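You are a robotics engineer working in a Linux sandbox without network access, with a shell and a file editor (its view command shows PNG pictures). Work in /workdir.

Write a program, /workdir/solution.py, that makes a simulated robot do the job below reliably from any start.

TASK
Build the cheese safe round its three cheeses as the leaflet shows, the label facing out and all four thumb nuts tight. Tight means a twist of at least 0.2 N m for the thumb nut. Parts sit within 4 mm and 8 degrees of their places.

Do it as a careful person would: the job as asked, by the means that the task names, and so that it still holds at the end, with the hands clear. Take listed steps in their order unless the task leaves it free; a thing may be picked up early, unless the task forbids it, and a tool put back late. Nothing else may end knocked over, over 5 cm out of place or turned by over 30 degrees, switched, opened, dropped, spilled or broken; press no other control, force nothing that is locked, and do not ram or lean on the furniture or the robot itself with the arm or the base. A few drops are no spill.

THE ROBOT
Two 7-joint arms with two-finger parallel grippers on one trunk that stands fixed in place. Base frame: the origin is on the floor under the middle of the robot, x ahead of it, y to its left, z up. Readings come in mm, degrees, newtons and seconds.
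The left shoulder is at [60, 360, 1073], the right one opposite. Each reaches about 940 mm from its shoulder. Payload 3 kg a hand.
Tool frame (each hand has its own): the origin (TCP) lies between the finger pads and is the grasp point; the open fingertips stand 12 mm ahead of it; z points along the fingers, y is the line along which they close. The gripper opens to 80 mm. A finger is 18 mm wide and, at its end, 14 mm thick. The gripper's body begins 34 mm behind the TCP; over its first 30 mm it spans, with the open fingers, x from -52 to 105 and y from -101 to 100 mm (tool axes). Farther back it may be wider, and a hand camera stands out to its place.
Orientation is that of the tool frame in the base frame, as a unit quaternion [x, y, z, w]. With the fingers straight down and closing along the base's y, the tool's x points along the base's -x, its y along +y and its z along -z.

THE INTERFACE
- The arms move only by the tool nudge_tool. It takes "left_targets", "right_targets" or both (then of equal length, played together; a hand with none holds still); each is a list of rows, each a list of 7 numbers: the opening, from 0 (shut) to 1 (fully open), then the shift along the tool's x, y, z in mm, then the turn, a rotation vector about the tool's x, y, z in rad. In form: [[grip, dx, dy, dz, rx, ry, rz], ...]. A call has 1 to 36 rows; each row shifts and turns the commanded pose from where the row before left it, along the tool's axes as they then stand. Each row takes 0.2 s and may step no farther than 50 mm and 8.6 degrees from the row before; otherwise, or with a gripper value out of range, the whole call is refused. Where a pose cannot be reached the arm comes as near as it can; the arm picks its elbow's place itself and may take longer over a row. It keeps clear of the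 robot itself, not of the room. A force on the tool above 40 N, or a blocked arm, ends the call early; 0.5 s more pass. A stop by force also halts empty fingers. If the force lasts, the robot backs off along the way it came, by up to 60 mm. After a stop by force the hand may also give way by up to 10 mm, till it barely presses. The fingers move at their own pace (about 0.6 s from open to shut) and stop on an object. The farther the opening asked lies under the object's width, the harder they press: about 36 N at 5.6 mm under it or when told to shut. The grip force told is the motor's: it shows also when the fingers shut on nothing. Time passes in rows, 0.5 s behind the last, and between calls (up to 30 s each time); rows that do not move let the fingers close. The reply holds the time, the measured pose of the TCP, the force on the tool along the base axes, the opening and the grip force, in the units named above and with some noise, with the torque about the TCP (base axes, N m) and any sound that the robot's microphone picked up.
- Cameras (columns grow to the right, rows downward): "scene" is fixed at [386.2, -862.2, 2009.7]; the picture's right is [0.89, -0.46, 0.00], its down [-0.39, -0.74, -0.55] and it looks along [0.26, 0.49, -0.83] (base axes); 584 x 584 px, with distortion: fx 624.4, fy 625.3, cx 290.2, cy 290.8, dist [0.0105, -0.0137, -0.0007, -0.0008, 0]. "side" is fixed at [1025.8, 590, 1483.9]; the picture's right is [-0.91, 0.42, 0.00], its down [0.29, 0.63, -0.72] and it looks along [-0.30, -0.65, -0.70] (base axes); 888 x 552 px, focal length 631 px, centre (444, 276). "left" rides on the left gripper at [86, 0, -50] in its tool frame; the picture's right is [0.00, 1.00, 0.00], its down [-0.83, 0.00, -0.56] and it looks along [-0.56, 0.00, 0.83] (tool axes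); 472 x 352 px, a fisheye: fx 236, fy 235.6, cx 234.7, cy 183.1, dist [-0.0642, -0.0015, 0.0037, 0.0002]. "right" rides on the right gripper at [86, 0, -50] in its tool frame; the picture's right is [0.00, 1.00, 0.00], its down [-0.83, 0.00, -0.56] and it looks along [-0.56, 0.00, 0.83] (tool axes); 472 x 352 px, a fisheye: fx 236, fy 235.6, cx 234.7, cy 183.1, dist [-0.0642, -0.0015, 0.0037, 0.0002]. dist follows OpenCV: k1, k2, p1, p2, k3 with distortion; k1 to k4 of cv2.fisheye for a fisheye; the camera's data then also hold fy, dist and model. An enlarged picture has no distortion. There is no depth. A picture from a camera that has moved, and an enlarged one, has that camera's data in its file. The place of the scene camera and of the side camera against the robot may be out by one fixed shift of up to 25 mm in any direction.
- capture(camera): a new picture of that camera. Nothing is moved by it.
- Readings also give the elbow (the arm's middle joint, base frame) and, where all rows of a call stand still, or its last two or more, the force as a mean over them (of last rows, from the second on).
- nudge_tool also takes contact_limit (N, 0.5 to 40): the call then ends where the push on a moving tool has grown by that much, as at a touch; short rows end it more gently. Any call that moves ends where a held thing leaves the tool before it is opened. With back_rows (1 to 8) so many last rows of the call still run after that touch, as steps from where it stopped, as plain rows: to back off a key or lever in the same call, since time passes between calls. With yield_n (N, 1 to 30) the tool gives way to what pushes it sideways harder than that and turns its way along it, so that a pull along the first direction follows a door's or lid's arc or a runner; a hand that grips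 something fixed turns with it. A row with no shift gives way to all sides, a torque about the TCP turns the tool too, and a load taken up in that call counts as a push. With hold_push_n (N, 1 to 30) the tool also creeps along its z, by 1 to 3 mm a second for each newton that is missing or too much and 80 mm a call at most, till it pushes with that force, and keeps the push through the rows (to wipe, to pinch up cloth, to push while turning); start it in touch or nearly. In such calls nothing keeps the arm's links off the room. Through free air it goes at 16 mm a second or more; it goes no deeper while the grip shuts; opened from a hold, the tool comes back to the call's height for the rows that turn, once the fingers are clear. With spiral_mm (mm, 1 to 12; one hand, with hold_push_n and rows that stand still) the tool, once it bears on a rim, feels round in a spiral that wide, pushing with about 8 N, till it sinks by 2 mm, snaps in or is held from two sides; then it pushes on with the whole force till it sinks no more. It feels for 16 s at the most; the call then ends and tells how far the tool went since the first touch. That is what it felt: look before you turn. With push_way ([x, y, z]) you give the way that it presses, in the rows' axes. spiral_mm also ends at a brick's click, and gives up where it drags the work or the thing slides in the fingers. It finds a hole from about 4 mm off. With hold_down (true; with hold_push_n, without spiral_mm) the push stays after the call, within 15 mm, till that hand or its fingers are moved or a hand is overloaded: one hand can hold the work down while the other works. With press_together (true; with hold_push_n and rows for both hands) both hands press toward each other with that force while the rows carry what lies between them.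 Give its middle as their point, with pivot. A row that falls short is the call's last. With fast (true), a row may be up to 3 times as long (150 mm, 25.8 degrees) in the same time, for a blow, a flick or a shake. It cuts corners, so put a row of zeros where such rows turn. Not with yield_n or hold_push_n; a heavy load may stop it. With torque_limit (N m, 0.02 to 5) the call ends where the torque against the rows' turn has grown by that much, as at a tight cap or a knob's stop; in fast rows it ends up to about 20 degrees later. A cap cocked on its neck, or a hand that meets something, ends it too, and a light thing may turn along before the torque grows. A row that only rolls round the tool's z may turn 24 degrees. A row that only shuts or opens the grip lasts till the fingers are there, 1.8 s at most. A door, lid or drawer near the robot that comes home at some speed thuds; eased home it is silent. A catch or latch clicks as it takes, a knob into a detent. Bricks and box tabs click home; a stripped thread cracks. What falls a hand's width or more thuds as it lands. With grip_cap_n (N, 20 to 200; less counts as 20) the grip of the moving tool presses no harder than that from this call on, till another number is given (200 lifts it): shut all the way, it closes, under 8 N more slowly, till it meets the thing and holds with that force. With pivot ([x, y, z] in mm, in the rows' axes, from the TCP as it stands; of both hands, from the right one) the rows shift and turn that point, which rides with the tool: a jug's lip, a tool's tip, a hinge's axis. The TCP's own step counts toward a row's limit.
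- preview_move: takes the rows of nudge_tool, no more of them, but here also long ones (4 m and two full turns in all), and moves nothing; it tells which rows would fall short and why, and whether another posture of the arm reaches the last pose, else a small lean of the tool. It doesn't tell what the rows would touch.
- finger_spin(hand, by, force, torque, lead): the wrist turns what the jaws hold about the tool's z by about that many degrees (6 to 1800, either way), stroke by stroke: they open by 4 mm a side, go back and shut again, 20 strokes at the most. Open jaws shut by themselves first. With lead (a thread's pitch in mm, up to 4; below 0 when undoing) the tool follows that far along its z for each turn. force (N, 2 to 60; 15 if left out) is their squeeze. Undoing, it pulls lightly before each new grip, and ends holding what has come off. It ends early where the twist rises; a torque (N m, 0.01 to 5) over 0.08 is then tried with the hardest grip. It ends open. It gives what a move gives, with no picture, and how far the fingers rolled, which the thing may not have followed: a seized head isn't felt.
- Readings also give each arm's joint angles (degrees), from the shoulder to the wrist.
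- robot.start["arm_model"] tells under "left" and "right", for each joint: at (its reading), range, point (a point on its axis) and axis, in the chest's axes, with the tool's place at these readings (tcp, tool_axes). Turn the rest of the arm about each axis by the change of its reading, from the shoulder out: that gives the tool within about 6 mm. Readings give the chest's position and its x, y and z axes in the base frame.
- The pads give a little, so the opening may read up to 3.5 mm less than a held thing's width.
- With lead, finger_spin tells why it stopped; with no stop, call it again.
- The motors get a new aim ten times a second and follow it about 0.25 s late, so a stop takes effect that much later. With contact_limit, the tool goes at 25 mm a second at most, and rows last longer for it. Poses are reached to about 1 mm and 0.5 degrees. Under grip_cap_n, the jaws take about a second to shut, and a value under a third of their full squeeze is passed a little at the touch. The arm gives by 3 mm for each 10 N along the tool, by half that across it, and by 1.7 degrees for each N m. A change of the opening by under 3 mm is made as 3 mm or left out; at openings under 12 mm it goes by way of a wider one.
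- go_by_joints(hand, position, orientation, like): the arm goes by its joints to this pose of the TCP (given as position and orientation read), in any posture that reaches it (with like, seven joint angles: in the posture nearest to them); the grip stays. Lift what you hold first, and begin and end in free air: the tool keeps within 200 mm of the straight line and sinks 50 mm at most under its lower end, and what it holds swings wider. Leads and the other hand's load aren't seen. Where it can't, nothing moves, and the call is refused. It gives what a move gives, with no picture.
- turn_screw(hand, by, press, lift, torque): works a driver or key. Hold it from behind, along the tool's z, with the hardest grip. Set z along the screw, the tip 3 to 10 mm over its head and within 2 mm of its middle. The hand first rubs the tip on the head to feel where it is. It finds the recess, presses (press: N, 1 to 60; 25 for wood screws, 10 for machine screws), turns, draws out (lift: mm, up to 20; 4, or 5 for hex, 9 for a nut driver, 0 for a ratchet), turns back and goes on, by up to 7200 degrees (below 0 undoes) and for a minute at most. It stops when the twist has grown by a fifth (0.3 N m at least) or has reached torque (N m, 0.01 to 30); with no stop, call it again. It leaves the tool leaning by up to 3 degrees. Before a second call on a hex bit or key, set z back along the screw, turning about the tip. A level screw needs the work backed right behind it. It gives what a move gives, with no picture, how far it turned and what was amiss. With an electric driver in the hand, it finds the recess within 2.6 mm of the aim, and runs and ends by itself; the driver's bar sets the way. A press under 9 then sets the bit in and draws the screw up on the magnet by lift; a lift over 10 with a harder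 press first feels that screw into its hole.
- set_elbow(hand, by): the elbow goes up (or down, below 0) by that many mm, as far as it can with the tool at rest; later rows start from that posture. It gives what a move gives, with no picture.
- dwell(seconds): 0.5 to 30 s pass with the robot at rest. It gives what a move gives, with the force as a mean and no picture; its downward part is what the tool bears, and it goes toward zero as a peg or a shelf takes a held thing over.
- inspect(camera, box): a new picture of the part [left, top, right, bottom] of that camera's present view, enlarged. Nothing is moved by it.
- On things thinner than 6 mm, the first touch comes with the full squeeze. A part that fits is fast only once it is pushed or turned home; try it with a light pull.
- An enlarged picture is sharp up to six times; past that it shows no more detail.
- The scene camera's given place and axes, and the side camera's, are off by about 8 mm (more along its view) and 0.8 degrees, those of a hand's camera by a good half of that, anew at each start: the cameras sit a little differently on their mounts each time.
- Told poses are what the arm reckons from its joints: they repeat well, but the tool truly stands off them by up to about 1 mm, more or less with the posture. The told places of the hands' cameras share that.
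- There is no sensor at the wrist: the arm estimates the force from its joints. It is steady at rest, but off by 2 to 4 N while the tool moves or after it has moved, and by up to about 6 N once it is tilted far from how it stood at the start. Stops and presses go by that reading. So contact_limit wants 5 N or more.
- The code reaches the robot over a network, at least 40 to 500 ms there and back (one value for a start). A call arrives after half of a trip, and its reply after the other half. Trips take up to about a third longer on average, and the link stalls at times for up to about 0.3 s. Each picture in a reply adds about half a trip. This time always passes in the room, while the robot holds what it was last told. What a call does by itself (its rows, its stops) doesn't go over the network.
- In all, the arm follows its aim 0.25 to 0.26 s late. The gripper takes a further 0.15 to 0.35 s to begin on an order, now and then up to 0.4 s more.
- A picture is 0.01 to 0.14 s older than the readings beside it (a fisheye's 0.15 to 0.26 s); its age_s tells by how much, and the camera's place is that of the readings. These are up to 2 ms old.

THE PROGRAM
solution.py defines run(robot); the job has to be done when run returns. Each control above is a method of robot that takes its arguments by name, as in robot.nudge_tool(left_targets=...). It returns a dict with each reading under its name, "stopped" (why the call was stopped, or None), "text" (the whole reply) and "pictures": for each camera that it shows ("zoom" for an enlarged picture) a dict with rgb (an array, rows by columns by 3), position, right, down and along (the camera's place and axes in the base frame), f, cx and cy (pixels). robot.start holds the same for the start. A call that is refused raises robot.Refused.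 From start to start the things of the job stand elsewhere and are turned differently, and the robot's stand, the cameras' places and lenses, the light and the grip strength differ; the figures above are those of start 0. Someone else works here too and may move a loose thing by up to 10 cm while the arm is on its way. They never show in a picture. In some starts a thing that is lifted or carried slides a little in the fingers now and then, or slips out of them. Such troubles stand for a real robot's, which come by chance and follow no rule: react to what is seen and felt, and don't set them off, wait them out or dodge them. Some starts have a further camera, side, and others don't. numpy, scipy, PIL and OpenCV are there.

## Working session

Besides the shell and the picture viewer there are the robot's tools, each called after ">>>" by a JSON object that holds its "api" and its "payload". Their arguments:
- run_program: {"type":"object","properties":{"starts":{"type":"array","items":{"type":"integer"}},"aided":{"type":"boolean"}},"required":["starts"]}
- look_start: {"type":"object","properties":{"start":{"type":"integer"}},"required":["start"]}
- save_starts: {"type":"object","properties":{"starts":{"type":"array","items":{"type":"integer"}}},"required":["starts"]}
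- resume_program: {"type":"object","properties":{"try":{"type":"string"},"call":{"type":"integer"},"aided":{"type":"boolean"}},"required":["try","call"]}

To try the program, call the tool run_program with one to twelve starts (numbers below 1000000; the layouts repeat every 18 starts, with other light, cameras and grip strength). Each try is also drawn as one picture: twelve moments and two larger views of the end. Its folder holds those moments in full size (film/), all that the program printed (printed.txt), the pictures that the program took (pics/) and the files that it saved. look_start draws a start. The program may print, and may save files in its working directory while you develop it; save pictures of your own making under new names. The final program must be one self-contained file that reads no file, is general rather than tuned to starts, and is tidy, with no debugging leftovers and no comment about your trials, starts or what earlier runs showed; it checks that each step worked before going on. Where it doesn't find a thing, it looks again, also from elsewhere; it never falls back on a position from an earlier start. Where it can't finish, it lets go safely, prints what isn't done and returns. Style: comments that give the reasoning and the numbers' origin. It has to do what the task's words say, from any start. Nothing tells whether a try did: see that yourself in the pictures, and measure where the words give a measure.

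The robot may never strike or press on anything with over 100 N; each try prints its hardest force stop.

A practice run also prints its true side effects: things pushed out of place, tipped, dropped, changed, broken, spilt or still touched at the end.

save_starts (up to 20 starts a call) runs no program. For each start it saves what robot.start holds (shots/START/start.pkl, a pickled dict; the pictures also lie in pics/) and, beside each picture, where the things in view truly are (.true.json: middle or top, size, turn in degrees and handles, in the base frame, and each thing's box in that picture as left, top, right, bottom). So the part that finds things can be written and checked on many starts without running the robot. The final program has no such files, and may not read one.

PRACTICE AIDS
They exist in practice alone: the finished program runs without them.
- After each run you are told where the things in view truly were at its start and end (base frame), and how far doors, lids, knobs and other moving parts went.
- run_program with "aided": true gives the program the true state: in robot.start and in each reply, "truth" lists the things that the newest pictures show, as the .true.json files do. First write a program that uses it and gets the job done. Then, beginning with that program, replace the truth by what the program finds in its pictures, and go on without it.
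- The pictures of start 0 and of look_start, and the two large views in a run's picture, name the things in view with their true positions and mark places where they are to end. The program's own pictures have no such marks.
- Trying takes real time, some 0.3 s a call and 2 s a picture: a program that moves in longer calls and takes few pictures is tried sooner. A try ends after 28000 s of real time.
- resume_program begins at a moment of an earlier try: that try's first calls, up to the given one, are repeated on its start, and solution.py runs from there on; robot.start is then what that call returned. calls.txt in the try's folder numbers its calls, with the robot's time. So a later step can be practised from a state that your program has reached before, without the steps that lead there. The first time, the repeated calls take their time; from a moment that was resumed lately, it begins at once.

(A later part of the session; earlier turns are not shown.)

```bash
cd /workdir; ls; ls runs | tail -15; cat dev/lg; dev/lg 022_start62 13 14 220 | head -150
```

```text
dev
dev_v1
dev_v2
dev_v3
dev_v4
dev_v5
dev_v6
dev_v7
pics
runs
shots
solution.py
start0
021_start56
021_start57
021_start58
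022_start59
022_start60
022_start61
022_start62
022_start63
022_start64
022_start65
022_start66
022_start67
022_start68
022_start69
022_start70
#!/bin/bash
# lg RUN from to [width]
awk "/===== $2 /{p=1} /===== $3 /{p=0} p" /workdir/runs/$1/log.txt | grep '^\[' | sed 's/{.contact_limit.: \([0-9]*\).0}/CL\1/; s/stopped nudge_tool.*as was asked.*/STOP/; s/ M\[[^]]*\]//g; s/  */ /g' | cut -c1-${4:-150}
[324 682] ===== 13 short panel
[326 688] play l8 [738.6 218.8 900.1 156.06 -34.99 0.08] w19.4 g0.0 F[ 0.3 -0.2 -0.1] r20 [ 630.6 -540.1 1019.4 180.34 -0.34 -0.23] w19.4 g0.1 F[-1.2 -1.6 -1.2] 
[327 688] fit short panel sup 0.72 d [-5.08 -0.44 -0.02 -0. 0.02 0.24] at [815. 184.96 747.83 156.24 0.02]
[328 690] play l1 [751.1 213. 886.8 156.02 -34.97 -0.05] w19.4 g0.0 F[ 0.2 -0.2 0. ] 
[329 692] play l7 [766.6 206.7 863.6 156.06 -34.99 0.08] w19.4 g0.2 F[0.5 0. 0.2] CL7 
[330 694] play l1 [766.5 206.6 863.6 156.52 -35.05 -0.04] w6.5 g22.1 F[ 0.4 -0.4 0. ] 
[331 696] play l8 [766.2 206.5 894.9 156.53 -34.94 -0.01] w6.5 g22.3 F[ 0.6 -1.1 -0.7] CL10 
[333 704] play l28 [779.8 -27.5 885.1 89.88 -35.23 -0.38] w6.5 g21.9 F[-1. -1.7 0.9] 
[334 706] play l6 [780. -27.2 865.9 90.09 -35.05 0.03] w6.5 g22.3 F[ 0. -1.1 1.5] CL7 
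[335 708] play r10 [ 754.3 -165.4 938.7 204.96 0.14 0.09] w19.4 g0.1 F[ 1.5 -2.1 -1.8] 
[337 712] play r10 [ 780.6 -100.3 910.8 269.84 0.24 -0.4 ] w19.4 g0.1 F[-2.2 -0.5 0.4] 
[338 712] fit short panel sup 0.65 d [ 4.11 -0.29 -0.61 -0.06 -0.22 0.09] at [780.31 -76.2 749.52 90.17 0.2 ]
[339 714] play r1 [ 780. -112.2 890. 270.41 -0.24 0.08] w19.4 g0.2 F[-0.6 -1.1 -1.4] 
[340 716] play r7 [ 780.6 -113.1 863.7 270.32 -0.08 0.24] w19.4 g0.0 F[-0.7 -0.8 -1.2] CL7 
[341 718] play r1 [ 780.4 -113.1 863.7 270.08 -0.08 0.24] w6.5 g21.6 F[-1.3 0.3 -1.5] 
[342 719] play l1 [780.7 -26.4 865.4 90.03 -35.15 0.09] w19.4 g0.1 F[-0.5 -2.9 0.5] 
[343 720] play l2 [780.3 -0.6 902.4 90.03 -35.15 0.09] w19.4 g0.0 F[ 0.8 -2.1 0.7] 
[346 730] play r40 [ 638.5 -600.9 1033.7 180.46 0.23 -0.12] w6.5 g21.5 F[ 0.1 -1. -2.3] l17 [ 641.2 469.4 1022.3 179.89 0. -0.34] w19.4 g0.0 F[ 0.1 -0.2 1.1] 
[347 730] fit short panel right sup 0.75 d [-0.01 1.04 0. 0.34 0. 0.67] at [-36.74 1.04 114.23 -0.18 0.54 179.35]
[347 730] endface foot 22.09999999999993 [-0. 0. -1.1 0. -0.59 -0. ] at [-16.5 0.11 -2. -0.34 -0.71 -0.67]
[348 730] fit base sup 0.66 d [ 0.58 -1.42 0.63 -0.06 0.12 -0.14] at [ 672.6 -460.49 740.63 -89.75 0.13]
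[349 730] fit post top sup 0.96 d [ 1.39 1.62 -0.13 -0. 0. 0.18] at [ 604.39 -554.17 884.5 0.43 0. ]
[350 730] fit post top sup 0.99 d [ 0.53 -0.38 0.04 -0.02 0.01 0.35] at [ 743.39 -554.66 884.67 90.59 0.02]
[351 734] play r5 [ 630. -554.7 1003.1 178.63 -4.01 0.07] w6.5 g21.9 F[-0.2 -1.1 0.3] 
[352 736] play r7 [ 630.3 -554.7 995.5 178.63 -4.01 0.07] w6.5 g21.9 F[-0.4 -1.3 -1. ] CL6 
[353 736] moved 0.15
[354 738] play r2 [ 630.5 -554.7 995.8 178.64 -2.75 0.43] w6.5 g22.0 F[ 1.8 -0.9 -0.5] CL6 
[355 740] STOP
[355 740] play r6 [ 631.9 -554. 994.1 178.63 -1.38 0.21] w6.5 g22.1 F[-0.9 -1.3 -1.4] CL6 
[356 743] play r11 [ 631.1 -554.1 1043.8 178.63 -1.38 0.21] w6.5 g22.0 F[-0.9 -1. -3.1] CL12 
[357 744] play r3 [ 636.3 -601.4 1033.6 179.08 0.34 0.12] w6.5 g22.4 F[-1.1 -0.9 -0.8] 
[358 744] fit short panel right sup 0.78 d [ 0. 0.24 0. 0.06 -0. 0.03] at [-37.9 1.51 112.75 -1.1 0.48 179.01]
[358 744] endface foot 22.59999999999993 [-0. 0. 0.4 -0. -1.01 -0. ] at [-16.46 0.53 -1.89 -0.3 -1.71 -1.01]
[359 744] fit base sup 0.58 d [ 0.03 0.66 0.38 0.01 0. -0.01] at [ 673.26 -460.52 740.38 -89.76 0.01]
[359 744] fit base sup 0.58 d [ 0.05 0.64 0.42 0. 0. -0.01] at [ 673.24 -460.54 740.42 -89.76 0. ]
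[359 744] PRINT Starting the step again: the base isn't where it was.
[360 747] play l2 [ 641.3 469.3 1022.3 179.89 0. -0.34] w19.4 g0.1 F[0.2 0.5 0.6] r2 [ 636.3 -601.2 1033.5 179.54 0.57 0.12] w6.5 g22.1 F[-0.9 -1.3 -0.1] 
[361 751] play r15 [ 651.5 -414.7 1069.8 115.58 0.13 0.22] w6.5 g22.3 F[-1.7 0.1 -1.5] 
[363 756] play r16 [ 632.1 -490. 1070.3 215.64 -0.07 0.14] w6.5 g22.2 F[-0.2 -0.7 -2.8] 
[365 760] play r16 [ 708.7 -495. 1069.9 315.59 0.11 0.04] w6.5 g22.3 F[-1. -1.5 0. ] 
[366 760] make_out wide base sup 0.72 middle [ 673.67 -459.7 823.6 ] yaw -90 tilt 0 up [ 0. -0. 1.]
[367 766] play r3 [ 709.5 -494. 1013.2 316.06 0.04 -0.11] w6.5 g22.2 F[ 0.7 -1.1 -1.7] 
[369 770] play r16 [ 632.9 -488.8 1014.3 216. -0.04 -0.11] w6.5 g22.0 F[ 0.1 -1.5 -1.5] 
[371 775] play r16 [ 651.9 -415.9 1013.4 115.83 0.35 0.09] w6.5 g22.4 F[ 0.3 -1.2 -1.7] 
[372 775] make_out close base sup 0.74 middle [ 673.81 -459.46 823.48] yaw -90 tilt 0 up [ 0. -0. 1.]
[374 786] play r24 [ 752.1 -282.4 872.9 238.91 1.83 0.68] w6.5 g22.0 F[ 0.3 0.7 -0.5] 
[375 789] STOP
[375 789] play r14 [ 753.6 -282.9 854.3 239.07 1.35 0.29] w6.5 g22.6 F[-0.6 -1. -1.4] CL7 
[376 791] play r1 [ 752.8 -281.6 854. 238.97 1.87 0.52] w13.3 g0.0 F[-1.1 -1.8 -2.5] 
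[377 792] play r2 [ 751.8 -281.4 855.2 239.49 0.1 -0.06] w13.3 g0.1 F[-1.9 1. -1.5] CL7 
[378 794] play r5 [ 759.8 -267.4 854.5 240. 0.2 -0.11] w13.3 g0.0 F[-0.5 -0.9 -0.3] CL7 
[379 794] fit short panel sup 0.27 d [2.19 2.23 0.08 0. 0.03 1.51] at [ 769.17 -246.99 740.08 61.51 0.03]
[379 794] PRINT Starting the step again: the short panel doesn't stand as it should.
[380 795] play l2 [ 641.3 469.3 1022.3 179.89 0. -0.34] w19.4 g0.0 F[-0.4 -1.1 0.6] r2 [ 759.8 -267.4 854.6 240. 0.2 -0.11] w13.3 g0.1 F[-0.8 -0.9 -0.4] 
[381 797] play r2 [ 759.7 -267.1 859.9 240. 0.2 -0.11] w13.3 g0.0 F[-2.7 -2.2 -0.9] CL12 
[382 801] play r17 [ 814.4 -272.1 1010.1 334.12 0.06 0.25] w79.6 g0.1 F[-3.3 -0.5 0.2] 
[384 805] play r14 [ 740.7 -290.4 1010.4 233.75 0. 0.26] w79.6 g0.0 F[-0.4 0.3 -0.3] 
[386 809] play r14 [ 735.8 -214. 1010.6 133.48 -0.15 0.06] w79.6 g0.0 F[-0.9 -0.7 -2.5] 
[387 809] make_out wide short panel sup 0.52 middle [ 717.19 -216.57 749.06] yaw -120 tilt 86 up [0.04 1. 0.06]
[388 814] play r4 [ 679.6 -182.3 895.3 137.44 0.19 -0.17] w79.6 g0.1 F[-0.6 -0.5 -2.2] 
[390 818] play r14 [ 690.1 -258.3 895.3 237.49 0.16 0.05] w79.6 g0.1 F[-0.7 -0.7 -1.4] 
[392 822] play r14 [ 763.8 -236.1 895. 337.16 -0.22 -0.05] w79.6 g0.0 F[-0.9 -0.7 0.5] 
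[393 822] make_out close short panel sup 0.90 middle [ 717.65 -216.58 749.13] yaw -120 tilt 87 up [0.04 1. 0.06]
[394 829] play r21 [ 630.1 -540. 1020.4 179.89 -0.11 -0.23] w79.6 g0.0 F[-1.2 0. -0.5] 
[396 855] play r26 [ 762.5 -243. 795.9 330.09 0.28 -0.16] w79.6 g0.1 F[-2.1 -0.5 -2.7] 
[397 858] play r8 [ 762.5 -241.9 770.1 330.56 0.13 0.39] w79.6 g0.1 F[-0.8 0.3 1.2] CL7 
[398 862] STOP
[398 862] play r19 [ 763. -242. 760.6 330.2 0.25 -0.05] w79.6 g0.1 F[ 0.2 0.2 -0.8] CL7 
[399 863] stopped nudge_tool stopped in row 4 (right hand): the force on the tool passed its limit at 40 N (the readings are from after the
[399 863] play r9 [ 771.7 -232.1 759.8 335.51 0.11 0.02] w79.6 g0.1 F[-0.5 -2.3 -1. ] {'hold_push_n': 12, 'push_way': [-0.004381461354470031, -0.0009047147246324595, 0.999989992093754]} 
[400 864] play r2 [ 771.8 -232.1 799.4 335.51 0.11 0.02] w79.6 g0.0 F[-0.2 -0.8 -0.5] 
[401 866] play l2 [ 641.3 469.3 1022.3 179.89 0. -0.34] w19.4 g0.0 F[-0.9 -0.5 0.3] r2 [ 772. -232.3 799.4 335.51 0.22 0.05] w79.6 g0.1 F[-0.1 -0.4 -0.2] 
[402 868] play r10 [ 772. -232.6 844.2 335.51 0.22 0.05] w79.6 g0.0 F[-2. -0.8 0. ] CL12 
[403 872] play r11 [ 709.1 -494.1 1010.4 316.06 0.11 0.04] w79.6 g0.1 F[ 1.1 -1.9 -0.8] 
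[405 876] play r14 [ 633.3 -488.8 1009.7 215.64 -0.07 -0.22] w79.6 g0.1 F[-0.9 -0.3 -0.1] 
[407 880] play r14 [ 651.8 -413.8 1010.2 115.73 -0.16 0.04] w79.6 g0.0 F[-2. -1.1 -1.2] 
[408 880] make_out wide base sup 0.75 middle [ 673.67 -459.42 823.62] yaw -90 tilt 0 up [ 0. -0. 1.]
[409 886] play r3 [ 652. -414.2 953.4 115.83 -0.16 0.04] w79.6 g0.0 F[ 0.9 0.4 -0.7] 
[411 890] play r14 [ 632.5 -489.5 953.8 215.53 -0.07 -0.22] w79.6 g0.1 F[-0.8 0. -1.2] 
[413 894] play r14 [ 709.7 -495. 953.8 315.84 0.09 -0.21] w79.6 g0.1 F[-0.6 -0.5 0.2] 
[414 894] make_out close base sup 0.71 middle [ 673.6 -459.46 823.09] yaw -90 tilt 0 up [ 0. -0. 1.]
[415 902] play r8 [ 770.9 -229.3 1010. 337.74 -0.09 -0.13] w79.6 g0.1 F[-0.6 -2.5 -0.6] 
[417 906] play r14 [ 697.2 -252.3 1010. 237.39 -0.36 0.06] w79.6 g0.0 F[-0.6 -1.6 -1.3] 
[419 910] play r14 [ 687.8 -177.4 1009.7 137.55 0.02 0.26] w79.6 g0.1 F[-1. -1.7 -0.4] 
[420 910] make_out wide short panel sup 0.54 middle [ 723.13 -211.51 749.43] yaw 66 tilt 94 up [-0.03 1. -0.07]
[421 914] play r4 [ 686. -178.8 894.8 137.55 -0.13 -0.3 ] w79.6 g0.0 F[-0.7 0.6 0.6] 
[423 918] play r14 [ 696.7 -253.1 895.2 237.74 0.3 -0.17] w79.6 g0.1 F[-0.3 -1. 0.8] 
[425 922] play r14 [ 769.4 -230.4 895.1 337.85 -0.02 0.11] w79.6 g0.1 F[ 0.1 -0.4 -0.4] 
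[426 922] make_out close short panel sup 0.91 middle [ 723.8 -211.55 748.79] yaw 66 tilt 94 up [-0.03 1. -0.06]
[427 941] play r5 [ 770.4 -232.5 796.6 335.76 0.09 0.14] w79.6 g0.1 F[-2.7 -0.7 0.1] 
[428 943] play r8 [ 771.3 -233.1 769.4 335.76 0.09 0.14] w79.6 g0.1 F[-0.3 -0.9 0.7] CL7 
[429 947] STOP
[429 947] play r18 [ 771.5 -232.3 760.1 335.29 0.11 0.02] w79.6 g0.1 F[-2.2 0.2 0. ] CL7 
[430 950] play r8 [ 806.3 -177.5 758.5 365.16 0.23 -0.01] w79.6 g0.0 F[-4.5 -4.3 14.3] {'hold_push_n': 12, 'push_way': [-0.001953363203595628, 0.0004278605174713043, 0.9999980006517876]} 
[431 951] play r2 [ 805. -176.9 791.1 365.16 0.11 -0.01] w79.6 g0.2 F[-0.3 -0.7 -2.2] 
[432 952] play l2 [ 641.2 469.4 1022.1 179.89 0. -0.34] w19.4 g0.2 F[ 0.4 -1.8 0.4] r2 [ 804.9 -176.6 790.9 365.16 0.11 -0.01] w79.6 g0.0 F[-0.5 -0.6 -2. ] 
[433 954] play r6 [ 801.1 -200.9 1009. 339.61 -0.06 0.34] w79.6 g0.1 F[-0.2 -0.7 -1.4] 
[435 958] play r14 [ 729.6 -225.7 1009.5 239.18 -0. 0. ] w79.6 g0.0 F[-1.3 -2.1 1.7] 
[437 962] play r14 [ 716.2 -151. 1009.2 139.14 0.03 0.25] w79.6 g0.1 F[-0.2 -0.6 -0.8] 
[438 962] make_out wide short panel sup 0.68 middle [ 754.37 -184.19 744.76] yaw 95 tilt 90 up [-0.01 1. 0.01]
[439 966] play r4 [ 716.4 -151.7 894.4 139.29 0.03 0.25] w79.6 g0.1 F[ 0.2 -0.4 -0.1] 
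[441 970] play r14 [ 728.7 -227.6 894.8 239.33 0.06 0.1 ] w79.6 g0.0 F[-0.8 -0.9 -0.1] 
[443 974] play r14 [ 801.3 -202. 894.7 339.15 0.02 -0.11] w79.6 g0.0 F[-0.6 -2.3 -0.3] 
[444 974] make_out close short panel sup 0.88 middle [ 754.99 -183.67 744.29] yaw 95 tilt 90 up [-0. 1. -0.]
[445 989] play r7 [641.3 -50.4 799.8 300.1 0.08 0.31] w37.7 g0.1 F[-2.1 0.2 0.3] 
[446 989] fit nut sup 0.98 d [2.06 1.11 0.17 0. 0. 0. ] at [643.16 -49.77 740.15 -0. 0. ]
[447 991] play r1 [643.8 -49.2 776.3 300.25 -0.31 0.08] w37.7 g0.0 F[-1.6 -0.3 -1.3] 
[448 993] play r6 [642.9 -50.3 754.7 299.59 0.07 -0.35] w37.7 g0.0 F[-0.7 -0.8 -0.5] CL7 
[449 994] play r1 [643. -50.2 754.9 299.74 0.07 -0.35] w24.5 g21.6 F[-0.2 -0.6 -0.5] 
[450 995] play r1 [643.3 -50.1 769.7 299.59 0.17 -0.3 ] w24.5 g22.2 F[-1.8 -1.3 -2.1] 
[452 1000] play r18 [628.6 169.8 775.5 210.49 -0.25 -0.05] w24.5 g22.0 F[ 0.5 0.1 -1.5] 
[453 1000] hold nut sup 0.99 d(tool) [ 0. -0.01 -0.93 0. -0. 0. ] at [-0.31 -0.01 13.81 0. -0.07 0. ]
[454 1002] play r1 [629.8 169.9 759.3 210.02 -0.14 -0.08] w24.5 g21.9 F[ 0.8 -1.6 -1.8] 
[455 1004] play r4 [630.2 169.8 755.2 210.02 -0.14 -0.08] w24.5 g21.9 F[-0.5 -0.4 2.7] CL7 
[456 1005] play r1 [630. 169.8 752.6 210.02 0.14 0.08] w38.4 g0.1 F[-0.5 2.1 -0.5] 
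[457 1006] play r2 [629.6 170. 798.4 210.02 0.03 0.11] w38.4 g0.0 F[ 0.6 -0.6 0.4] 
[458 1006] fit nut sup 0.83 d [-1.38 0.56 0.15 -0. 0. -0. ] at [ 631.47 170.2 740.15 -150. 0. ]
[459 1021] play r7 [590.3 -21.7 799.8 254.89 -0.02 0.16] w38.4 g0.1 F[-1.5 -0.6 -0.7] 
[460 1021] fit nut sup 0.98 d [ 2.24 1.52 0.16 0. -0. 0. ] at [593.15 -20.45 740.2 0. 0. ]
[461 1022] play r1 [592.7 -20.5 775.1 254.79 -0. 0. ] w38.4 g0.0 F[-1. -1.8 -1.3] 
[462 1024] play r5 [593.1 -20.6 755.1 254.79 -0. 0. ] w38.4 g0.0 F[-0.7 -1. -0.7] CL7 
[463 1026] play r1 [593.2 -20.6 755.3 255.3 0.07 0.09] w24.1 g21.9 F[-1.1 -0.1 -1.4] 
[464 1026] play r1 [592.8 -20.9 770. 255.3 -0. -0. ] w24.1 g22.2 F[ 0.1 -1.8 -3.1] 
[466 1030] play r9 [ 629.9 -122.9 783.1 239.84 -0.02 -0.26] w24.1 g22.1 F[-1.5 -1.8 -2.2] 
[467 1030] hold nut sup 0.97 d(tool) [ 0. 0.03 -0.71 0. -0. -0. ] at [-0.15 0.03 14.39 0. -0.07 -0. ]
[468 1031] play r1 [ 630.2 -122.5 767.3 239.75 0.04 -0.16] w24.1 g21.9 F[-2.7 -0.6 -1.3] 
[469 1033] STOP
[469 1033] play r4 [ 629.7 -122.3 763.2 239.9 -0.02 -0.26] w24.1 g21.7 F[-1.8 -0.4 0.8] CL7 
[470 1034] play r1 [ 629.7 -122.3 763.2 239.9 -0.02 -0.26] w38.1 g0.1 F[-1.7 -0.1 1. ] 
[471 1036] play r3 [ 629.8 -122.5 807.8 239.9 -0.02 -0.26] w38.1 g0.1 F[-0.6 -0.4 -1.4] 
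[472 1036] fit nut sup 0.91 d [-0.69 0.31 0.12 0. 0. -0. ] at [ 630.29 -122.11 748.12 -120. 0. ]
[473 1054] play r5 [632.5 40.7 799.9 270.08 0.24 0.08] w38.1 g0.1 F[-1.9 -0.3 -2.9] 
[474 1054] fit nut sup 0.97 d [ 2.14 1.2 0.15 0. -0. -0. ] at [634.98 41.78 740.07 -0. 0. ]
[475 1056] play r1 [635.1 42.5 775.1 270. -0. 0. ] w38.1 g0.1 F[-1.1 0.3 -0.3] 
[476 1058] play r6 [634.9 41.4 754.6 269.92 -0.16 -0. ] w38.1 g0.0 F[ 0.2 -3.2 -1.7] CL7 
[477 1059] play r1 [635.6 41. 754.9 269.92 -0.24 -0.08] w24.1 g22.0 F[-0.6 -2.6 -1. ] 
[478 1060] play r1 [635.7 40.6 769.4 269.92 -0.24 -0.08] w24.1 g22.2 F[-0.4 0.1 -2.8] 
[480 1065] play r16 [ 634.2 -213. 784.1 240.26 -0.26 0.02] w24.1 g22.1 F[-0.3 -2.2 -0.7] 
[481 1065] hold nut sup 0.94 d(tool) [ 0. 0.09 -0.88 -0. -0. -0. ] at [-0.71 0.09 13.95 -0. 0.24 -0. ]
[482 1067] play r1 [ 635.1 -212.7 768. 239.75 -0.36 0.07] w24.1 g21.9 F[ 0. -0.8 -3.5] 
[483 1068] STOP
[483 1068] play r5 [ 634.7 -213.1 762.9 239.75 -0.26 0.01] w24.1 g21.9 F[-1.2 -1.3 -1.5] CL7 
[484 1070] play r1 [ 634.7 -213.1 762.9 239.75 -0.26 0.01] w38.1 g0.0 F[-1.1 -1.3 -1.4] 
[485 1071] play r3 [ 634.7 -212.9 808. 239.75 -0.26 0.01] w38.1 g0.1 F[-0.1 -2.3 -2. ] 
[486 1071] fit nut sup 0.98 d [-0.1 -0.02 0.19 -0. 0. -0. ] at [ 635.57 -212.26 748.29 -120. 0. ]
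[487 1089] play r8 [596.2 89.7 800.3 270. -0.24 -0.08] w38.1 g0.1 F[ 0.8 -1.6 -0.7] 
[488 1089] fit nut sup 0.93 d [ 1.7 1.74 0.13 0. -0. -0. ] at [597.54 91.82 740.06 -0. 0. ]
[489 1091] play r1 [597.7 91.6 775.5 270. 0.24 -0.08] w38.1 g0.0 F[-2. -0.2 -0.6] 
[490 1093] play r6 [597.4 91.9 754.3 270. 0.24 -0.08] w38.1 g0.1 F[-0.9 -0.5 -0.5] CL7 
[491 1094] play r1 [597.2 91.8 754.3 270. -0.16 0. ] w24.5 g21.8 F[-2.1 -0.3 -0.6] 
```

```bash
cd /workdir; sed -n 1,470p dev/builder.py
```

```text
# ----------------------------------------------------------------------------
# Grips
# ----------------------------------------------------------------------------

NUT_HOLD = 15.0     # the TCP's height over a nut's underside
# The same for the cheeses, with their widths there: low down, where the cone is nearly upright too.
CHEESE_HOLDS = {"goat cheese": (15, 44.8), "washed cheese": (16, 44), "ashed cheese": (17, 42)}


def roof_grips():
    """By the handle. Where the arm is too short for that the hand leans, and
    the pads stay a little wider until the roof is lifted and turns with them."""
    return [Grip(tool_pose(0, 0, 27, yaw, 0, lean), 16 + abs(lean) / 5, 19, hover=70, drawback=abs(lean),
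                 settled=tool_pose(0, 0, 27, yaw))
            for lean in (0, 3, -3, 6, -6, 9, -9, 12, -12) for yaw in (0, 180)]


def rim_grips():
    """One finger in the base's recess, one outside its long edge. Off the middle,
    away from the camera's side, so that the camera clears the rod."""
    return [Grip(tool_pose(-side * along, 69.7 * edge, 28.3, 90 - 90 * side), 46.6, 5, hover=60)
            for along in (22, 30) for side in (-1, 1) for edge in (-1, 1)]


def rack_grips():
    """By an end bar, 11 mm towards the camera, so that the rod passes between the hand's body and the camera."""
    return [Grip(tool_pose(82 * end, 11 * side, 25.5, 90 * side), 8, 15, hover=70)
            for end in (-1, 1) for side in (-1, 1)]


def cheese_grips(kind):
    """A little towards the rack's middle, which keeps the hand's body off the rods, or farther, past the posts.
    A cheese is round, so the hand may come from any side; squarely across the slate is best."""
    height, width = CHEESE_HOLDS[kind]
    depth = SHAPES[kind].high[2] - height + 12
    return [Grip(turn("z", about) @ tool_pose(-inward * np.sign(CHEESES[kind]), 0, height, yaw), width, depth,
                 hover=depth + 25, drawback=abs(about) / 10 + 4 * inward, shut=width - 3.5)
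            for inward in (3, 7) for about in range(-90, 90, 15) for yaw in (0, 180)]


def post_grips():
    """At the very top, so that the hand's body stays 4 mm over the rod when the post is home."""
    return [Grip(tool_pose(0, 0, POST_HEIGHT - 8, yaw), 26, 20) for yaw in (0, 90, 180, 270)]


def corner_grips(panel):
    """A top corner, with the hand tilted back in the panel's plane. That reaches
    farther, and leaves the top rail free for the other hand."""
    half = panel.shape.high[0]
    return [Grip(tool_pose(end * (half - inward), 0, PANEL_HEIGHT - 0.8 * inward, 90 - 90 * end, -tilt), 6,
                 1.3 * inward + 12, drawback=(12 - inward) + abs(tilt - 45) / 5, margin=12 if panel.has_fallen else 6.5)
            for end in (-1, 1) for inward in (12, 9, 6) for tilt in (35, 45, 55, 65)]


def rail_grip(panel, end, inward=42):
    """The top rail, upright, so near one end that the camera looks down on that end's face."""
    return Grip(tool_pose(end * (panel.shape.high[0] - inward), 0, PANEL_HEIGHT - 8, 90 - 90 * end), 6, 20)


def nut_grips():
    """The fingertips end 3 mm over the nut's underside. It has no front, so its own x is taken along the tool's."""
    return [Grip(tool_pose(0, 0, NUT_HOLD, yaw), 25, 15, settled=tool_pose(0, 0, NUT_HOLD, 0))
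            for yaw in range(0, 360, 15)]


class Makeshift(Grip):
    """Only good for standing a part up, or for bringing it nearer."""

    is_makeshift = True


def handy(arm, part, grips):
    """Those grips with which the hand comes from above, keeps its wrist bent and stays clear of the part itself."""
    return [grip for grip in grips for tool in [part.pose @ grip.pose]
            if tool[2, 2] < -0.3 and arm.reaches(tool) and arm.want_of_bend(tool) < 20
            and clearance(grip.pose, grip.opening, part.shape.skin) > 1]


def post_makeshifts(post):
    """For one that has toppled or stands too far off; the fingers stop 5 mm short. At about 40 degrees to its axis, 75
    at most, the hand can both take it lying and stand it up. Held otherwise, it is only laid down in a better place.
    If that hasn't helped, its foot serves as its top, since the two ends are alike."""
    may_flip = post.home is not None and tilt_of(post.home) > 45
    ends = [(np.eye(4), 0)] + [(shift(z=POST_HEIGHT) @ turn("y", 180), 50)] * post.has_fallen
    return [Makeshift(end @ pose, 26, 26, hover=50, settled=pose if may_flip else None, margin=margin,
                      drawback=abs(abs(tilt) - 40) / 2 + 40 * (abs(tilt) > 75) + (118 - height) / 3
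                      + 4 * (6.5 - margin) + detour)
            for tilt, yaw, height, margin in product(range(-115, 125, 10), range(0, 360, 90), (118, 108, 65), (6.5, 3))
            for pose in [tool_pose(0, 0, height, yaw, tilt) @ shift(z=-5)] for end, detour in ends]


def round_makeshifts(part):
    """The same for a nut or a cheese. Best is a grip with which it comes upright between -15 and 45 degrees
    of tilt, as the hand then clears the table. A grip by its two faces can only move it to where there is room."""
    if part.kind == "nut":
        heights, width, short, squeeze = (6, 11), 25, 7, np.inf
    else:
        heights, width, short, squeeze = CHEESE_HOLDS[part.kind][:1], CHEESE_HOLDS[part.kind][1], 3, 3.5
    level = np.degrees(np.arctan2(part.pose[2, 1], part.pose[2, 0]))
    holds = [(tool_pose(0, 0, height, level + yaw, tilt), width,
              max(abs(tilt - 15) - 30, 0) / 2 + (height - heights[0]) / 3)
             for tilt, yaw, height in product(range(-175, 185, 10), range(0, 360, 15), heights)]
    holds += [(frame(part.shape.middle) @ turn("z", level + about) @ turn("x", 90) @ tool_pose(0, 0, 0, yaw),
               part.shape.high[2], 40) for about in range(0, 360, 15) for yaw in (0, 180)]
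    # Where there is little room, the fingers open less widely, and take it only with their tips.
    return [Makeshift(pose @ shift(z=-short - less), span, 0.7 * width + 8, hover=0.7 * width + 33, margin=6.5 - less,
                      shut=max(span - squeeze, 0), drawback=drawback + 30 * slope + 4 * less)
            for pose, span, drawback in holds for slope in [abs(part.pose[2, :3] @ pose[:3, 1])] if slope < 0.45
            for less in (0, 3)]


def panel_makeshifts(panel):
    """For one that leans on something: anywhere on the top rail or high on a stile, at any tilt in its plane."""
    half = panel.shape.high[0]
    spots = [*product(np.linspace(12 - half, half - 12, 7), [PANEL_HEIGHT - 8]),
             *product((9 - half, half - 9), (104, 88))]
    return [Makeshift(tool_pose(x, 0, z, yaw, tilt), 6, 30, hover=50, drawback=abs(tilt) / 10 + (PANEL_HEIGHT - z) / 10)
            for (x, z), yaw, tilt in product(spots, (0, 180), range(-60, 61, 15))]


def makeshift_grips(part):
    grips = round_makeshifts(part) if part.shape.is_round else post_makeshifts(part) if part.kind == "post" else []
    return sorted(grips, key=lambda grip: grip.drawback)


def pressing_grips(part, shut):
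    """The fingertips on a part that lies flat, best where it is lowest. Wide open, they press about its middle or along
    a rim; shut, anywhere on the rim. For each place and turn of the hand, a list of tilts, which reach farther."""
    if part.has_fallen:
        width, thickness, height = part.shape.high
        face = shift(z=height / 2) @ turn("x", -90 * np.sign(part.pose[2, 1])) @ shift(z=thickness)
        half, spots = np.array([width, height / 2]), [face @ turn("z", 90)]
    else:
        face, half, spots = shift(z=part.shape.top), part.shape.boxes[0, 1, :2], []
    for quarter in range(4):
        along, out = half[quarter % 2], half[1 - quarter % 2]
        spare = along - 56      # beside the fingers
        spots += [face @ turn("z", 90 * quarter) @ shift(x, out - 10)
                  for x in ((0, spare, -spare) if spare > 20 else (0,) if spare > 0 else ())]
    if shut:
        spots = [face @ shift(*(half - 10) * way) for way in lattice((-1, -1), (1, 1), 0.5) if np.abs(way).max() == 1]
    spots = [raised(part.pose @ spot, 6) for spot in spots]
    lowest = min(spot[2, 3] for spot in spots)
    # A tilted fingertip touches with its lower edge, 9 mm off its middle.
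    return [[Grip(inverse(part.pose) @ tool_pose(*spot[:3, 3], yaw_of(spot) + yaw, tilt)
                  @ shift(5 * np.sign(tilt), 0, -12),
                  4 if shut else 80, 0, margin=0, drawback=abs(tilt) + spot[2, 3] - lowest + 40 * shut)
             for tilt in (0, 20, -20, 28, -28, 35, -35)]
            for spot in spots for yaw in (range(0, 360, 30) if shut else (90, 270))]


# ----------------------------------------------------------------------------
# The job
# ----------------------------------------------------------------------------

CHEESES = {"goat cheese": -52, "ashed cheese": 0, "washed cheese": 52}     # along the rack, as the leaflet shows
# Each panel with the rods that it stands between. The front is the base's -y side.
WALLS = [("long panel", ((-95, 70), (95, 70))), ("short panel", ((95, -70), (95, 70))),
         ("short panel", ((-95, -70), (-95, 70))), ("labelled panel", ((-95, -70), (95, -70)))]
POST_YAWS = {(-95, -70): 0, (95, -70): 90, (95, 70): 180, (-95, 70): 270}     # both grooves face along the walls

# All fits have about 1 mm of play. Where a part lands on a rim, these steps to the side are tried in turn.
SIDESTEPS = [(0, 0), (0, 0), (0.7, 0.7), (-0.7, -0.7), (0.7, -0.7), (-0.7, 0.7),
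             (1.3, 0), (-1.3, 0), (0, 1.3), (0, -1.3)]
GROOVE_STEPS = [0, 0, 1.2, -1.2, 0.5, -0.5, 2.3, -2.3]

# A panel goes in one corner at a time. Each stage names the corner that it tests (0 near, 1 far) and its
# poses: the near corner's distance from its groove's floor, its depth, and how much higher the far corner is.
# Backing the near end against its groove's floor gives the far corner all of the play.
ENTRY = [(0, [(2.5, 4, 10)]), (1, [(-0.2, 4, 7), (-0.3, 7, 1.5)]), (1, [(0.3, 15, 0.5)])]

# By way of these stances the left wrist stays bent on its way to a level grip, and back from it; from the arm model.
TO_LEVEL, FROM_LEVEL = (640, 250, 940, 180, 0, -90), (670, 70, 960, 180, 10, 20)

PITCH = 1.0         # of the rods' M6 thread
STROKE = 280.0      # what the wrist can turn through, with 15 degrees to spare at each end
TIGHT = 0.2         # N m, as the task asks


def edge_goal(panel, props):
    """A panel that lies flat can't be pinched. Its goal is the table's front edge before the left arm, with the grip
    at a top corner 30 mm out in the air. If it lies on something, it first has to get 18 mm clear of that."""
    grip = min(corner_grips(panel), key=lambda grip: grip.drawback - (panel.pose @ grip.pose)[2, 1])
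    fingers = (panel.pose @ grip.pose)[:3, 2]
    heading = np.degrees(np.arctan2(fingers[1], fingers[0])) - yaw_of(panel.pose)
    face = lattice((-panel.shape.high[0], 0, 0), (panel.shape.high[0], 0, PANEL_HEIGHT), 20)
    if not len(props) and abs(panel.pose[2, 1]) < np.cos(np.radians(6)):    # something unseen is under its higher half
        props = apply(panel.pose, face[apply(panel.pose, face)[:, 2] > panel.middle[2]])
    room = room_map(props, ROOM)

    def to_edge(carried, yaws):
        x, y, _ = np.moveaxis(carried(grip.pose[:3, 3]), -1, 0)
        misses = np.abs(x - TABLE_AREA[0][0] + 30) - 6, np.abs(y - 65) - 85, np.abs(wrap(yaws + heading - 17)) - 15
        return 20 * np.clip(misses, 0, None).sum(0)

    def off_props(carried, yaws):
        return 100 * (18 - np.min([room(carried(point)) for point in face], 0)).clip(0) + to_edge(carried, yaws) / 50

    return off_props if len(props) else to_edge


def reach_goal(arm, grips, things=np.zeros((0, 3))):
    """Any place where the arm has 35 mm to spare at one of these grips, and the hand has room among the things."""
    def goal_cost(carried, yaws):
        places = np.array([carried(grip.pose[:3, 3]) for grip in grips])
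        return (20 * (35 - arm.spare_reach(places)).clip(0) + 5 * (110 - room(places)).clip(0)).min(0)

    room = room_map(things, ROOM)
    return goal_cost


def cost_after(moves, part, goal_cost):
    end = moves[-1] @ part.pose
    return goal_cost(partial(apply, end), yaw_of(end))


class Builder(Bench):
    def __init__(self, robot):
        super().__init__(robot)
        self.surveys = 0
        self.shaken = False     # has something come down near the cheeses?
        self.label_side = -1    # the sign of y on the labelled panel's outer face

    def steps(self):
        steps = [("look round", self.survey), ("clear the roof out of the way", self.park_roof),
                 ("bring the base within reach", self.fetch_base), ("rack", self.fit_rack),
                 ("slide the base to the work place", self.slide_to_work)]
        steps += [(kind, partial(self.set_cheese, kind)) for kind in CHEESES]
        steps += [(f"post {i + 1}", partial(self.set_post, rod)) for i, rod in enumerate(RODS)]
        steps += [(kind, partial(self.set_panel, kind, rods)) for kind, rods in WALLS]
        steps += [("roof", self.set_roof)]
        steps += [(f"nut {i + 1}", partial(self.set_nut, rod)) for i, rod in enumerate(RODS)]
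        return steps

    def carry_out(self, step):
        """A step takes up from wherever its part is, so after a mishap it can simply be begun again."""
        for attempt in range(8):
            try:
                if attempt:
                    self.take_stock(doubt_base=attempt % 3 == 0)    # what goes wrong again and again may be its place
                self.take_posture(self.right)
                step()
                break
            except Mishap as mishap:
                print(f"Starting the step again: {mishap}.")
                for arm in self.arms:
                    arm.misses.append(arm.bound_for)
        else:
            raise Failure("it went wrong eight times")
        # Once a wall stands, the hand can't get at the cheeses any more.
        if self.shaken and not any(part.kind in PANELS for part in self.built()):
            self.shaken = False
            self.carry_out(self.check_cheeses)

    # -- what is where

    def take_stock(self, doubt_base=False):
        """Get the hands off the work, and find what may have moved."""
        self.get_clear()
        if (doubt_base or self.has_knocked) and self.built():
            self.lost.insert(0, self.top_board())
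        self.has_knocked = False
        self.shaken |= any(np.linalg.norm((part.middle - self.base.place)[:2]) < 250 for part in self.lost)
        self.find_lost()

    def find(self, kind, views, count=1, foot=0.0):
        """Add so many parts of this kind, standing `foot` mm over the table, to the known ones."""
        for pose, _ in candidates(views, SHAPES[kind], *TABLE_AREA, count + 8, shift(z=foot)):
            part = Part(kind, pose)
            if overlaps(part, self.parts):
                continue
            reach = 14 if kind in PANELS else 6     # a panel's top says little about where it ends
            support = fit(best_views(part, views), {part: freedom(part)}, self.parts, reach)[part]
            if support > 0.4 and not overlaps(part, self.parts):
                self.parts.append(part)
                if len(self.all_of(kind)) == count:
                    return
        raise Mishap(f"a {kind} is not to be seen")

    def find_plain_panels(self, views):
        """The stand has four slots 52 mm apart. The labelled panel is in the one at one end, the other long one at the
        other. The short ones between them are half hidden; each is looked at again before it is taken."""
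        first = self.all_of("labelled panel")[0]
        guesses = [Part("long panel", first.pose @ shift(y=3 * 52 * side)) for side in (-1, 1)]
        supports = [fit(best_views(guess, views), {guess: STANDING}, self.parts)[guess] for guess in guesses]
        if max(supports) < 0.4:
            raise Mishap("the long panel is not to be seen")
        last = guesses[np.argmax(supports)]
        self.parts += [last] + [Part("short panel", between(first.pose, last.pose, share)) for share in (1 / 3, 2 / 3)]

    def survey(self):
        """Each new attempt looks from other places."""
        self.parts, views, sightings = [], [], []
        jog = np.array([-8, 30, 0, 10]) * (-1) ** self.surveys * ((self.surveys + 1) // 2)
        self.surveys += 1
        for arm in self.arms:
            arm.camera.mount = nominal_mount()
        for stances in LOOK_ROUND:
            views += self.look_from(np.array(stances) + jog)
            if not self.parts:
                for view in views:
                    learn_table_tone(view)
                for kind in ("base", "roof"):
                    found = candidates(views[1:], SHAPES[kind], *TABLE_AREA, 1)
                    if not found:
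                        raise Mishap(f"the {kind} is not to be seen")
                    self.parts.append(Part(kind, nearest_turn(found[0][0], -90, 180)))
            for view in views[-2:]:
                for part in self.parts:
                    seen = apply(view.seen_pose(part), part.shape.points)
                    if view.shows(seen).mean() > 0.7 and np.linalg.norm(seen, axis=1).mean() < 520:
                        arm = getattr(self, view.camera.hand)
                        sightings.append(sighting(self.enlarged(arm, apply(part.pose, part.shape.points), 15), part))
        cameras = [trace.view.camera for trace in calibrate(filter(None, sightings))]
        if min(cameras.count(arm.camera) for arm in self.arms) < 2:
            raise Mishap("too little was seen to tell how the cameras sit")
        for kind, count, foot in [("rack", 1, 0), ("slate", 1, 0), *[(cheese, 1, SLATE_TOP) for cheese in CHEESES],
                                  ("post", 4, 0), ("nut", 4, 0), ("labelled panel", 1, STAND_FLOOR)]:
            self.find(kind, views, count, foot)
        self.find_plain_panels(views)
        for cheese in self.all_of(*CHEESES):
            cheese.pose = nearest_turn(placed(*cheese.place, yaw_of(self.all_of("slate")[0].pose)), -90, 180)
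        self.parts += [Part("stand", panel.pose @ shift(z=-STAND_FLOOR)) for panel in self.all_of(*PANELS)]

    # -- step 1: the base, where the right arm reaches all four rods

    def park_roof(self):
        """The base has to pass where the roof lies. The roof waits at the table's
        right end, crosswise, with its middle 60 mm inside the edge."""
        arm = self.right
        roof = self.fetch("roof", roof_grips())
        self.lift(arm, 15)
        cloud = self.cloud()
        spots = [placed(x, TABLE_AREA[0][1] + 60, TABLE, yaw) for x in range(680, 780, 30) for yaw in (0, 180)]
        self.put_down(arm, max(spots, key=lambda spot: clearance(self.tool_for(arm, spot), 16, cloud, roof)
                               - abs(arm.twist(self.tool_for(arm, spot))) / 5))

    def slide_base(self, handle, grips, goal_cost):
        """By its own rim or by its rack, with a grip that brings it far. Returns whether the arm had one."""
        arm, base = self.right, self.base

        def plan(grip):
            planner = slide_planner(base, self.cloud([base, *self.built()]), 0, np.arange(-45, 46, 5), goal_cost)
            return planner(arm, Grip(inverse(base.pose) @ handle.pose @ grip.pose, grip.width, grip.depth))

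        for grip in grips:
            moves = self.best_grip(arm, handle, [grip]) and plan(grip)
            grip.drawback = cost_after(moves, base, goal_cost) / 20 if moves else np.inf
        grip = self.take(arm, handle, grips)
        if not grip:
            return False
        self.leave(arm)
        self.follow(handle)
        moves, hold = plan(grip) or [np.eye(4)], inverse(arm.aim) @ base.pose
        try:
            self.move({arm: [move @ arm.aim for move in moves[::-2][::-1]]}, step=30, settle=1)
        finally:
            base.pose = arm.pose @ hold
            base.pose = placed(*base.place[:2], TABLE, yaw_of(base.pose))
            self.follow(base)
        self.let_go(arm)
        return True

    def rack_seat(self, grip, spare):
        """The rack's seat, turned either way, at which the arm can keep this grip; None if there is none."""
        seats = placed(0, 0, FLOOR, 0), placed(0, 0, FLOOR, 180)
        return next((seat for seat in seats if self.right.reaches(self.base.pose @ seat @ grip.pose, spare)), None)

    def fetch_base(self):
        arm, base = self.right, self.base
        for _ in range(6):
            if any(self.rack_seat(grip, 20) is not None for grip in rack_grips()):
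                return
            if self.slide_base(base, rim_grips(), reach_goal(arm, rack_grips())):
                self.check_base(arm)
            else:
                self.drag(base, reach_goal(arm, rim_grips()))
        raise Failure("the base doesn't come along")

    # -- setting parts in

    def loose(self, kind):
        return [part for part in self.all_of(kind) if part.seat is None]

    def top_board(self):
        """The base; once that is hidden under the roof, the roof, which tells as well where it is."""
        return next((part for part in self.built() if part.kind == "roof"), self.base)

    def check_base(self, arm):
        """See where the base is now. Its many parallel edges give even a wrong fit a support of 0.5."""
        self.base.pose = placed(*self.base.place[:2], TABLE, yaw_of(self.base.pose))
        self.follow(self.base)
        board = self.top_board()
        if not self.look(arm, board, least=0.6):
            self.lost.append(board)
            raise Mishap("the base isn't where it was")
        self.follow(board)

    def surroundings(self, part):
        """Points of what is in a flat part's way, and of what it lies on. A nut that can be moved isn't in the way."""
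        (level, half), top = part.footprint(), apply(part.pose, part.shape.hull)[:, 2].max()
        obstacles, props = [np.zeros((0, 3))], [np.zeros((0, 3))]
        for other in self.in_room():
            points = apply(other.pose, other.shape.skin)
            outside = (np.abs(apply(inverse(level), points)[:, :2]) - half).max(1)
            is_low = points[:, 2] < top + 3
            bears = is_low & (other is not part) & (outside[is_low] < -3).any()
            props.append(points[bears])
            if other not in self.loose("nut") or not self.way_to_take([other], nut_grips()):
                obstacles.append(points[(outside > 8) & ~bears])
        return np.vstack(obstacles), np.vstack(props)

    def plan_drag(self, part, goal_cost):
        """The arm, grip and moves that bring a flat part nearest to its goal.
        Shut fingers find room where open ones don't, but can't turn the part."""
        overhang, widest = (75, 180) if part.kind in PANELS else (0, 30)
        obstacles, best, least = self.surroundings(part)[0], None, np.inf
        for shut, turns in (False, np.arange(-widest, widest + 1, 10)), (True, np.zeros(1)):
            plan = slide_planner(part, obstacles, overhang, turns, goal_cost)
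            for grips, arm in product(pressing_grips(part, shut), self.arms):
                grip = self.best_grip(arm, part, handy(arm, part, grips))
                moves = grip and plan(arm, grip)
                if moves and len(moves) > 1:
                    cost = (cost_after(moves, part, goal_cost) + 10 * (len(moves) + grip.drawback)
                            + 300 * arm.misses_at(raised(part.pose @ grip.pose, 30)))
                    if cost < least:
                        best, least = (arm, grip, moves), cost
        if best is None:
            raise Failure(f"the {part.kind} can be neither taken nor slid where it is")
        return best

    def clear_way(self, part, goal_cost):
        """Plan a drag, and move the nuts out of its way. Returns the plan."""
        body = lattice(part.shape.low, part.shape.high, 12)
        for _ in range(7):
            plan = self.plan_drag(part, goal_cost)
            swept = np.vstack([apply(move @ part.pose, body) for move in plan[2]])
            room = room_map(swept, ROOM)
            choice = self.way_to_take([nut for nut in self.loose("nut") if room(nut.place) < 30], nut_grips())
            if not choice:
                return plan
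            arm = choice[0]
            self.take_posture(arm)
            if self.take(*choice):
                self.lift(arm, 15)
                self.put_down(arm, self.free_spot(arm, swept))
        raise Mishap("a nut lies in the way")

    def drag(self, part, goal_cost):
        """The pads grip wood better than the table does, so a flat part follows fingertips that press on it."""
        arm, grip, moves = self.clear_way(part, goal_cost)
        tool = part.pose @ grip.pose
        self.take_posture(arm)
        self.travel(arm, arm.within_reach(raised(tool, 30)), grip.opening)
        self.lost.append(part)
        if not self.feel(arm, raised(tool, 3), step=4.0):
            self.feel(arm, raised(tool, -14), step=1.0)
        hold = inverse(arm.pose) @ part.pose
        self.play({arm: arm.rows([move @ arm.aim for move in moves], 15, 5)},
                  hold_push_n=15 if part is self.base else 12, push_way=(-arm.aim[2, :3]).tolist())
        part.pose = arm.pose @ hold
        self.play({arm: arm.rows([arm.within_reach(raised(arm.aim, 40))], 20)})
        self.take_stock()

    def way_to_take(self, parts, grips):
        """An arm, one of the parts and its grips, or None. What lies on the base
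        or has toppled comes first, as it may be in the way."""
        def makeshifts(parts):
```

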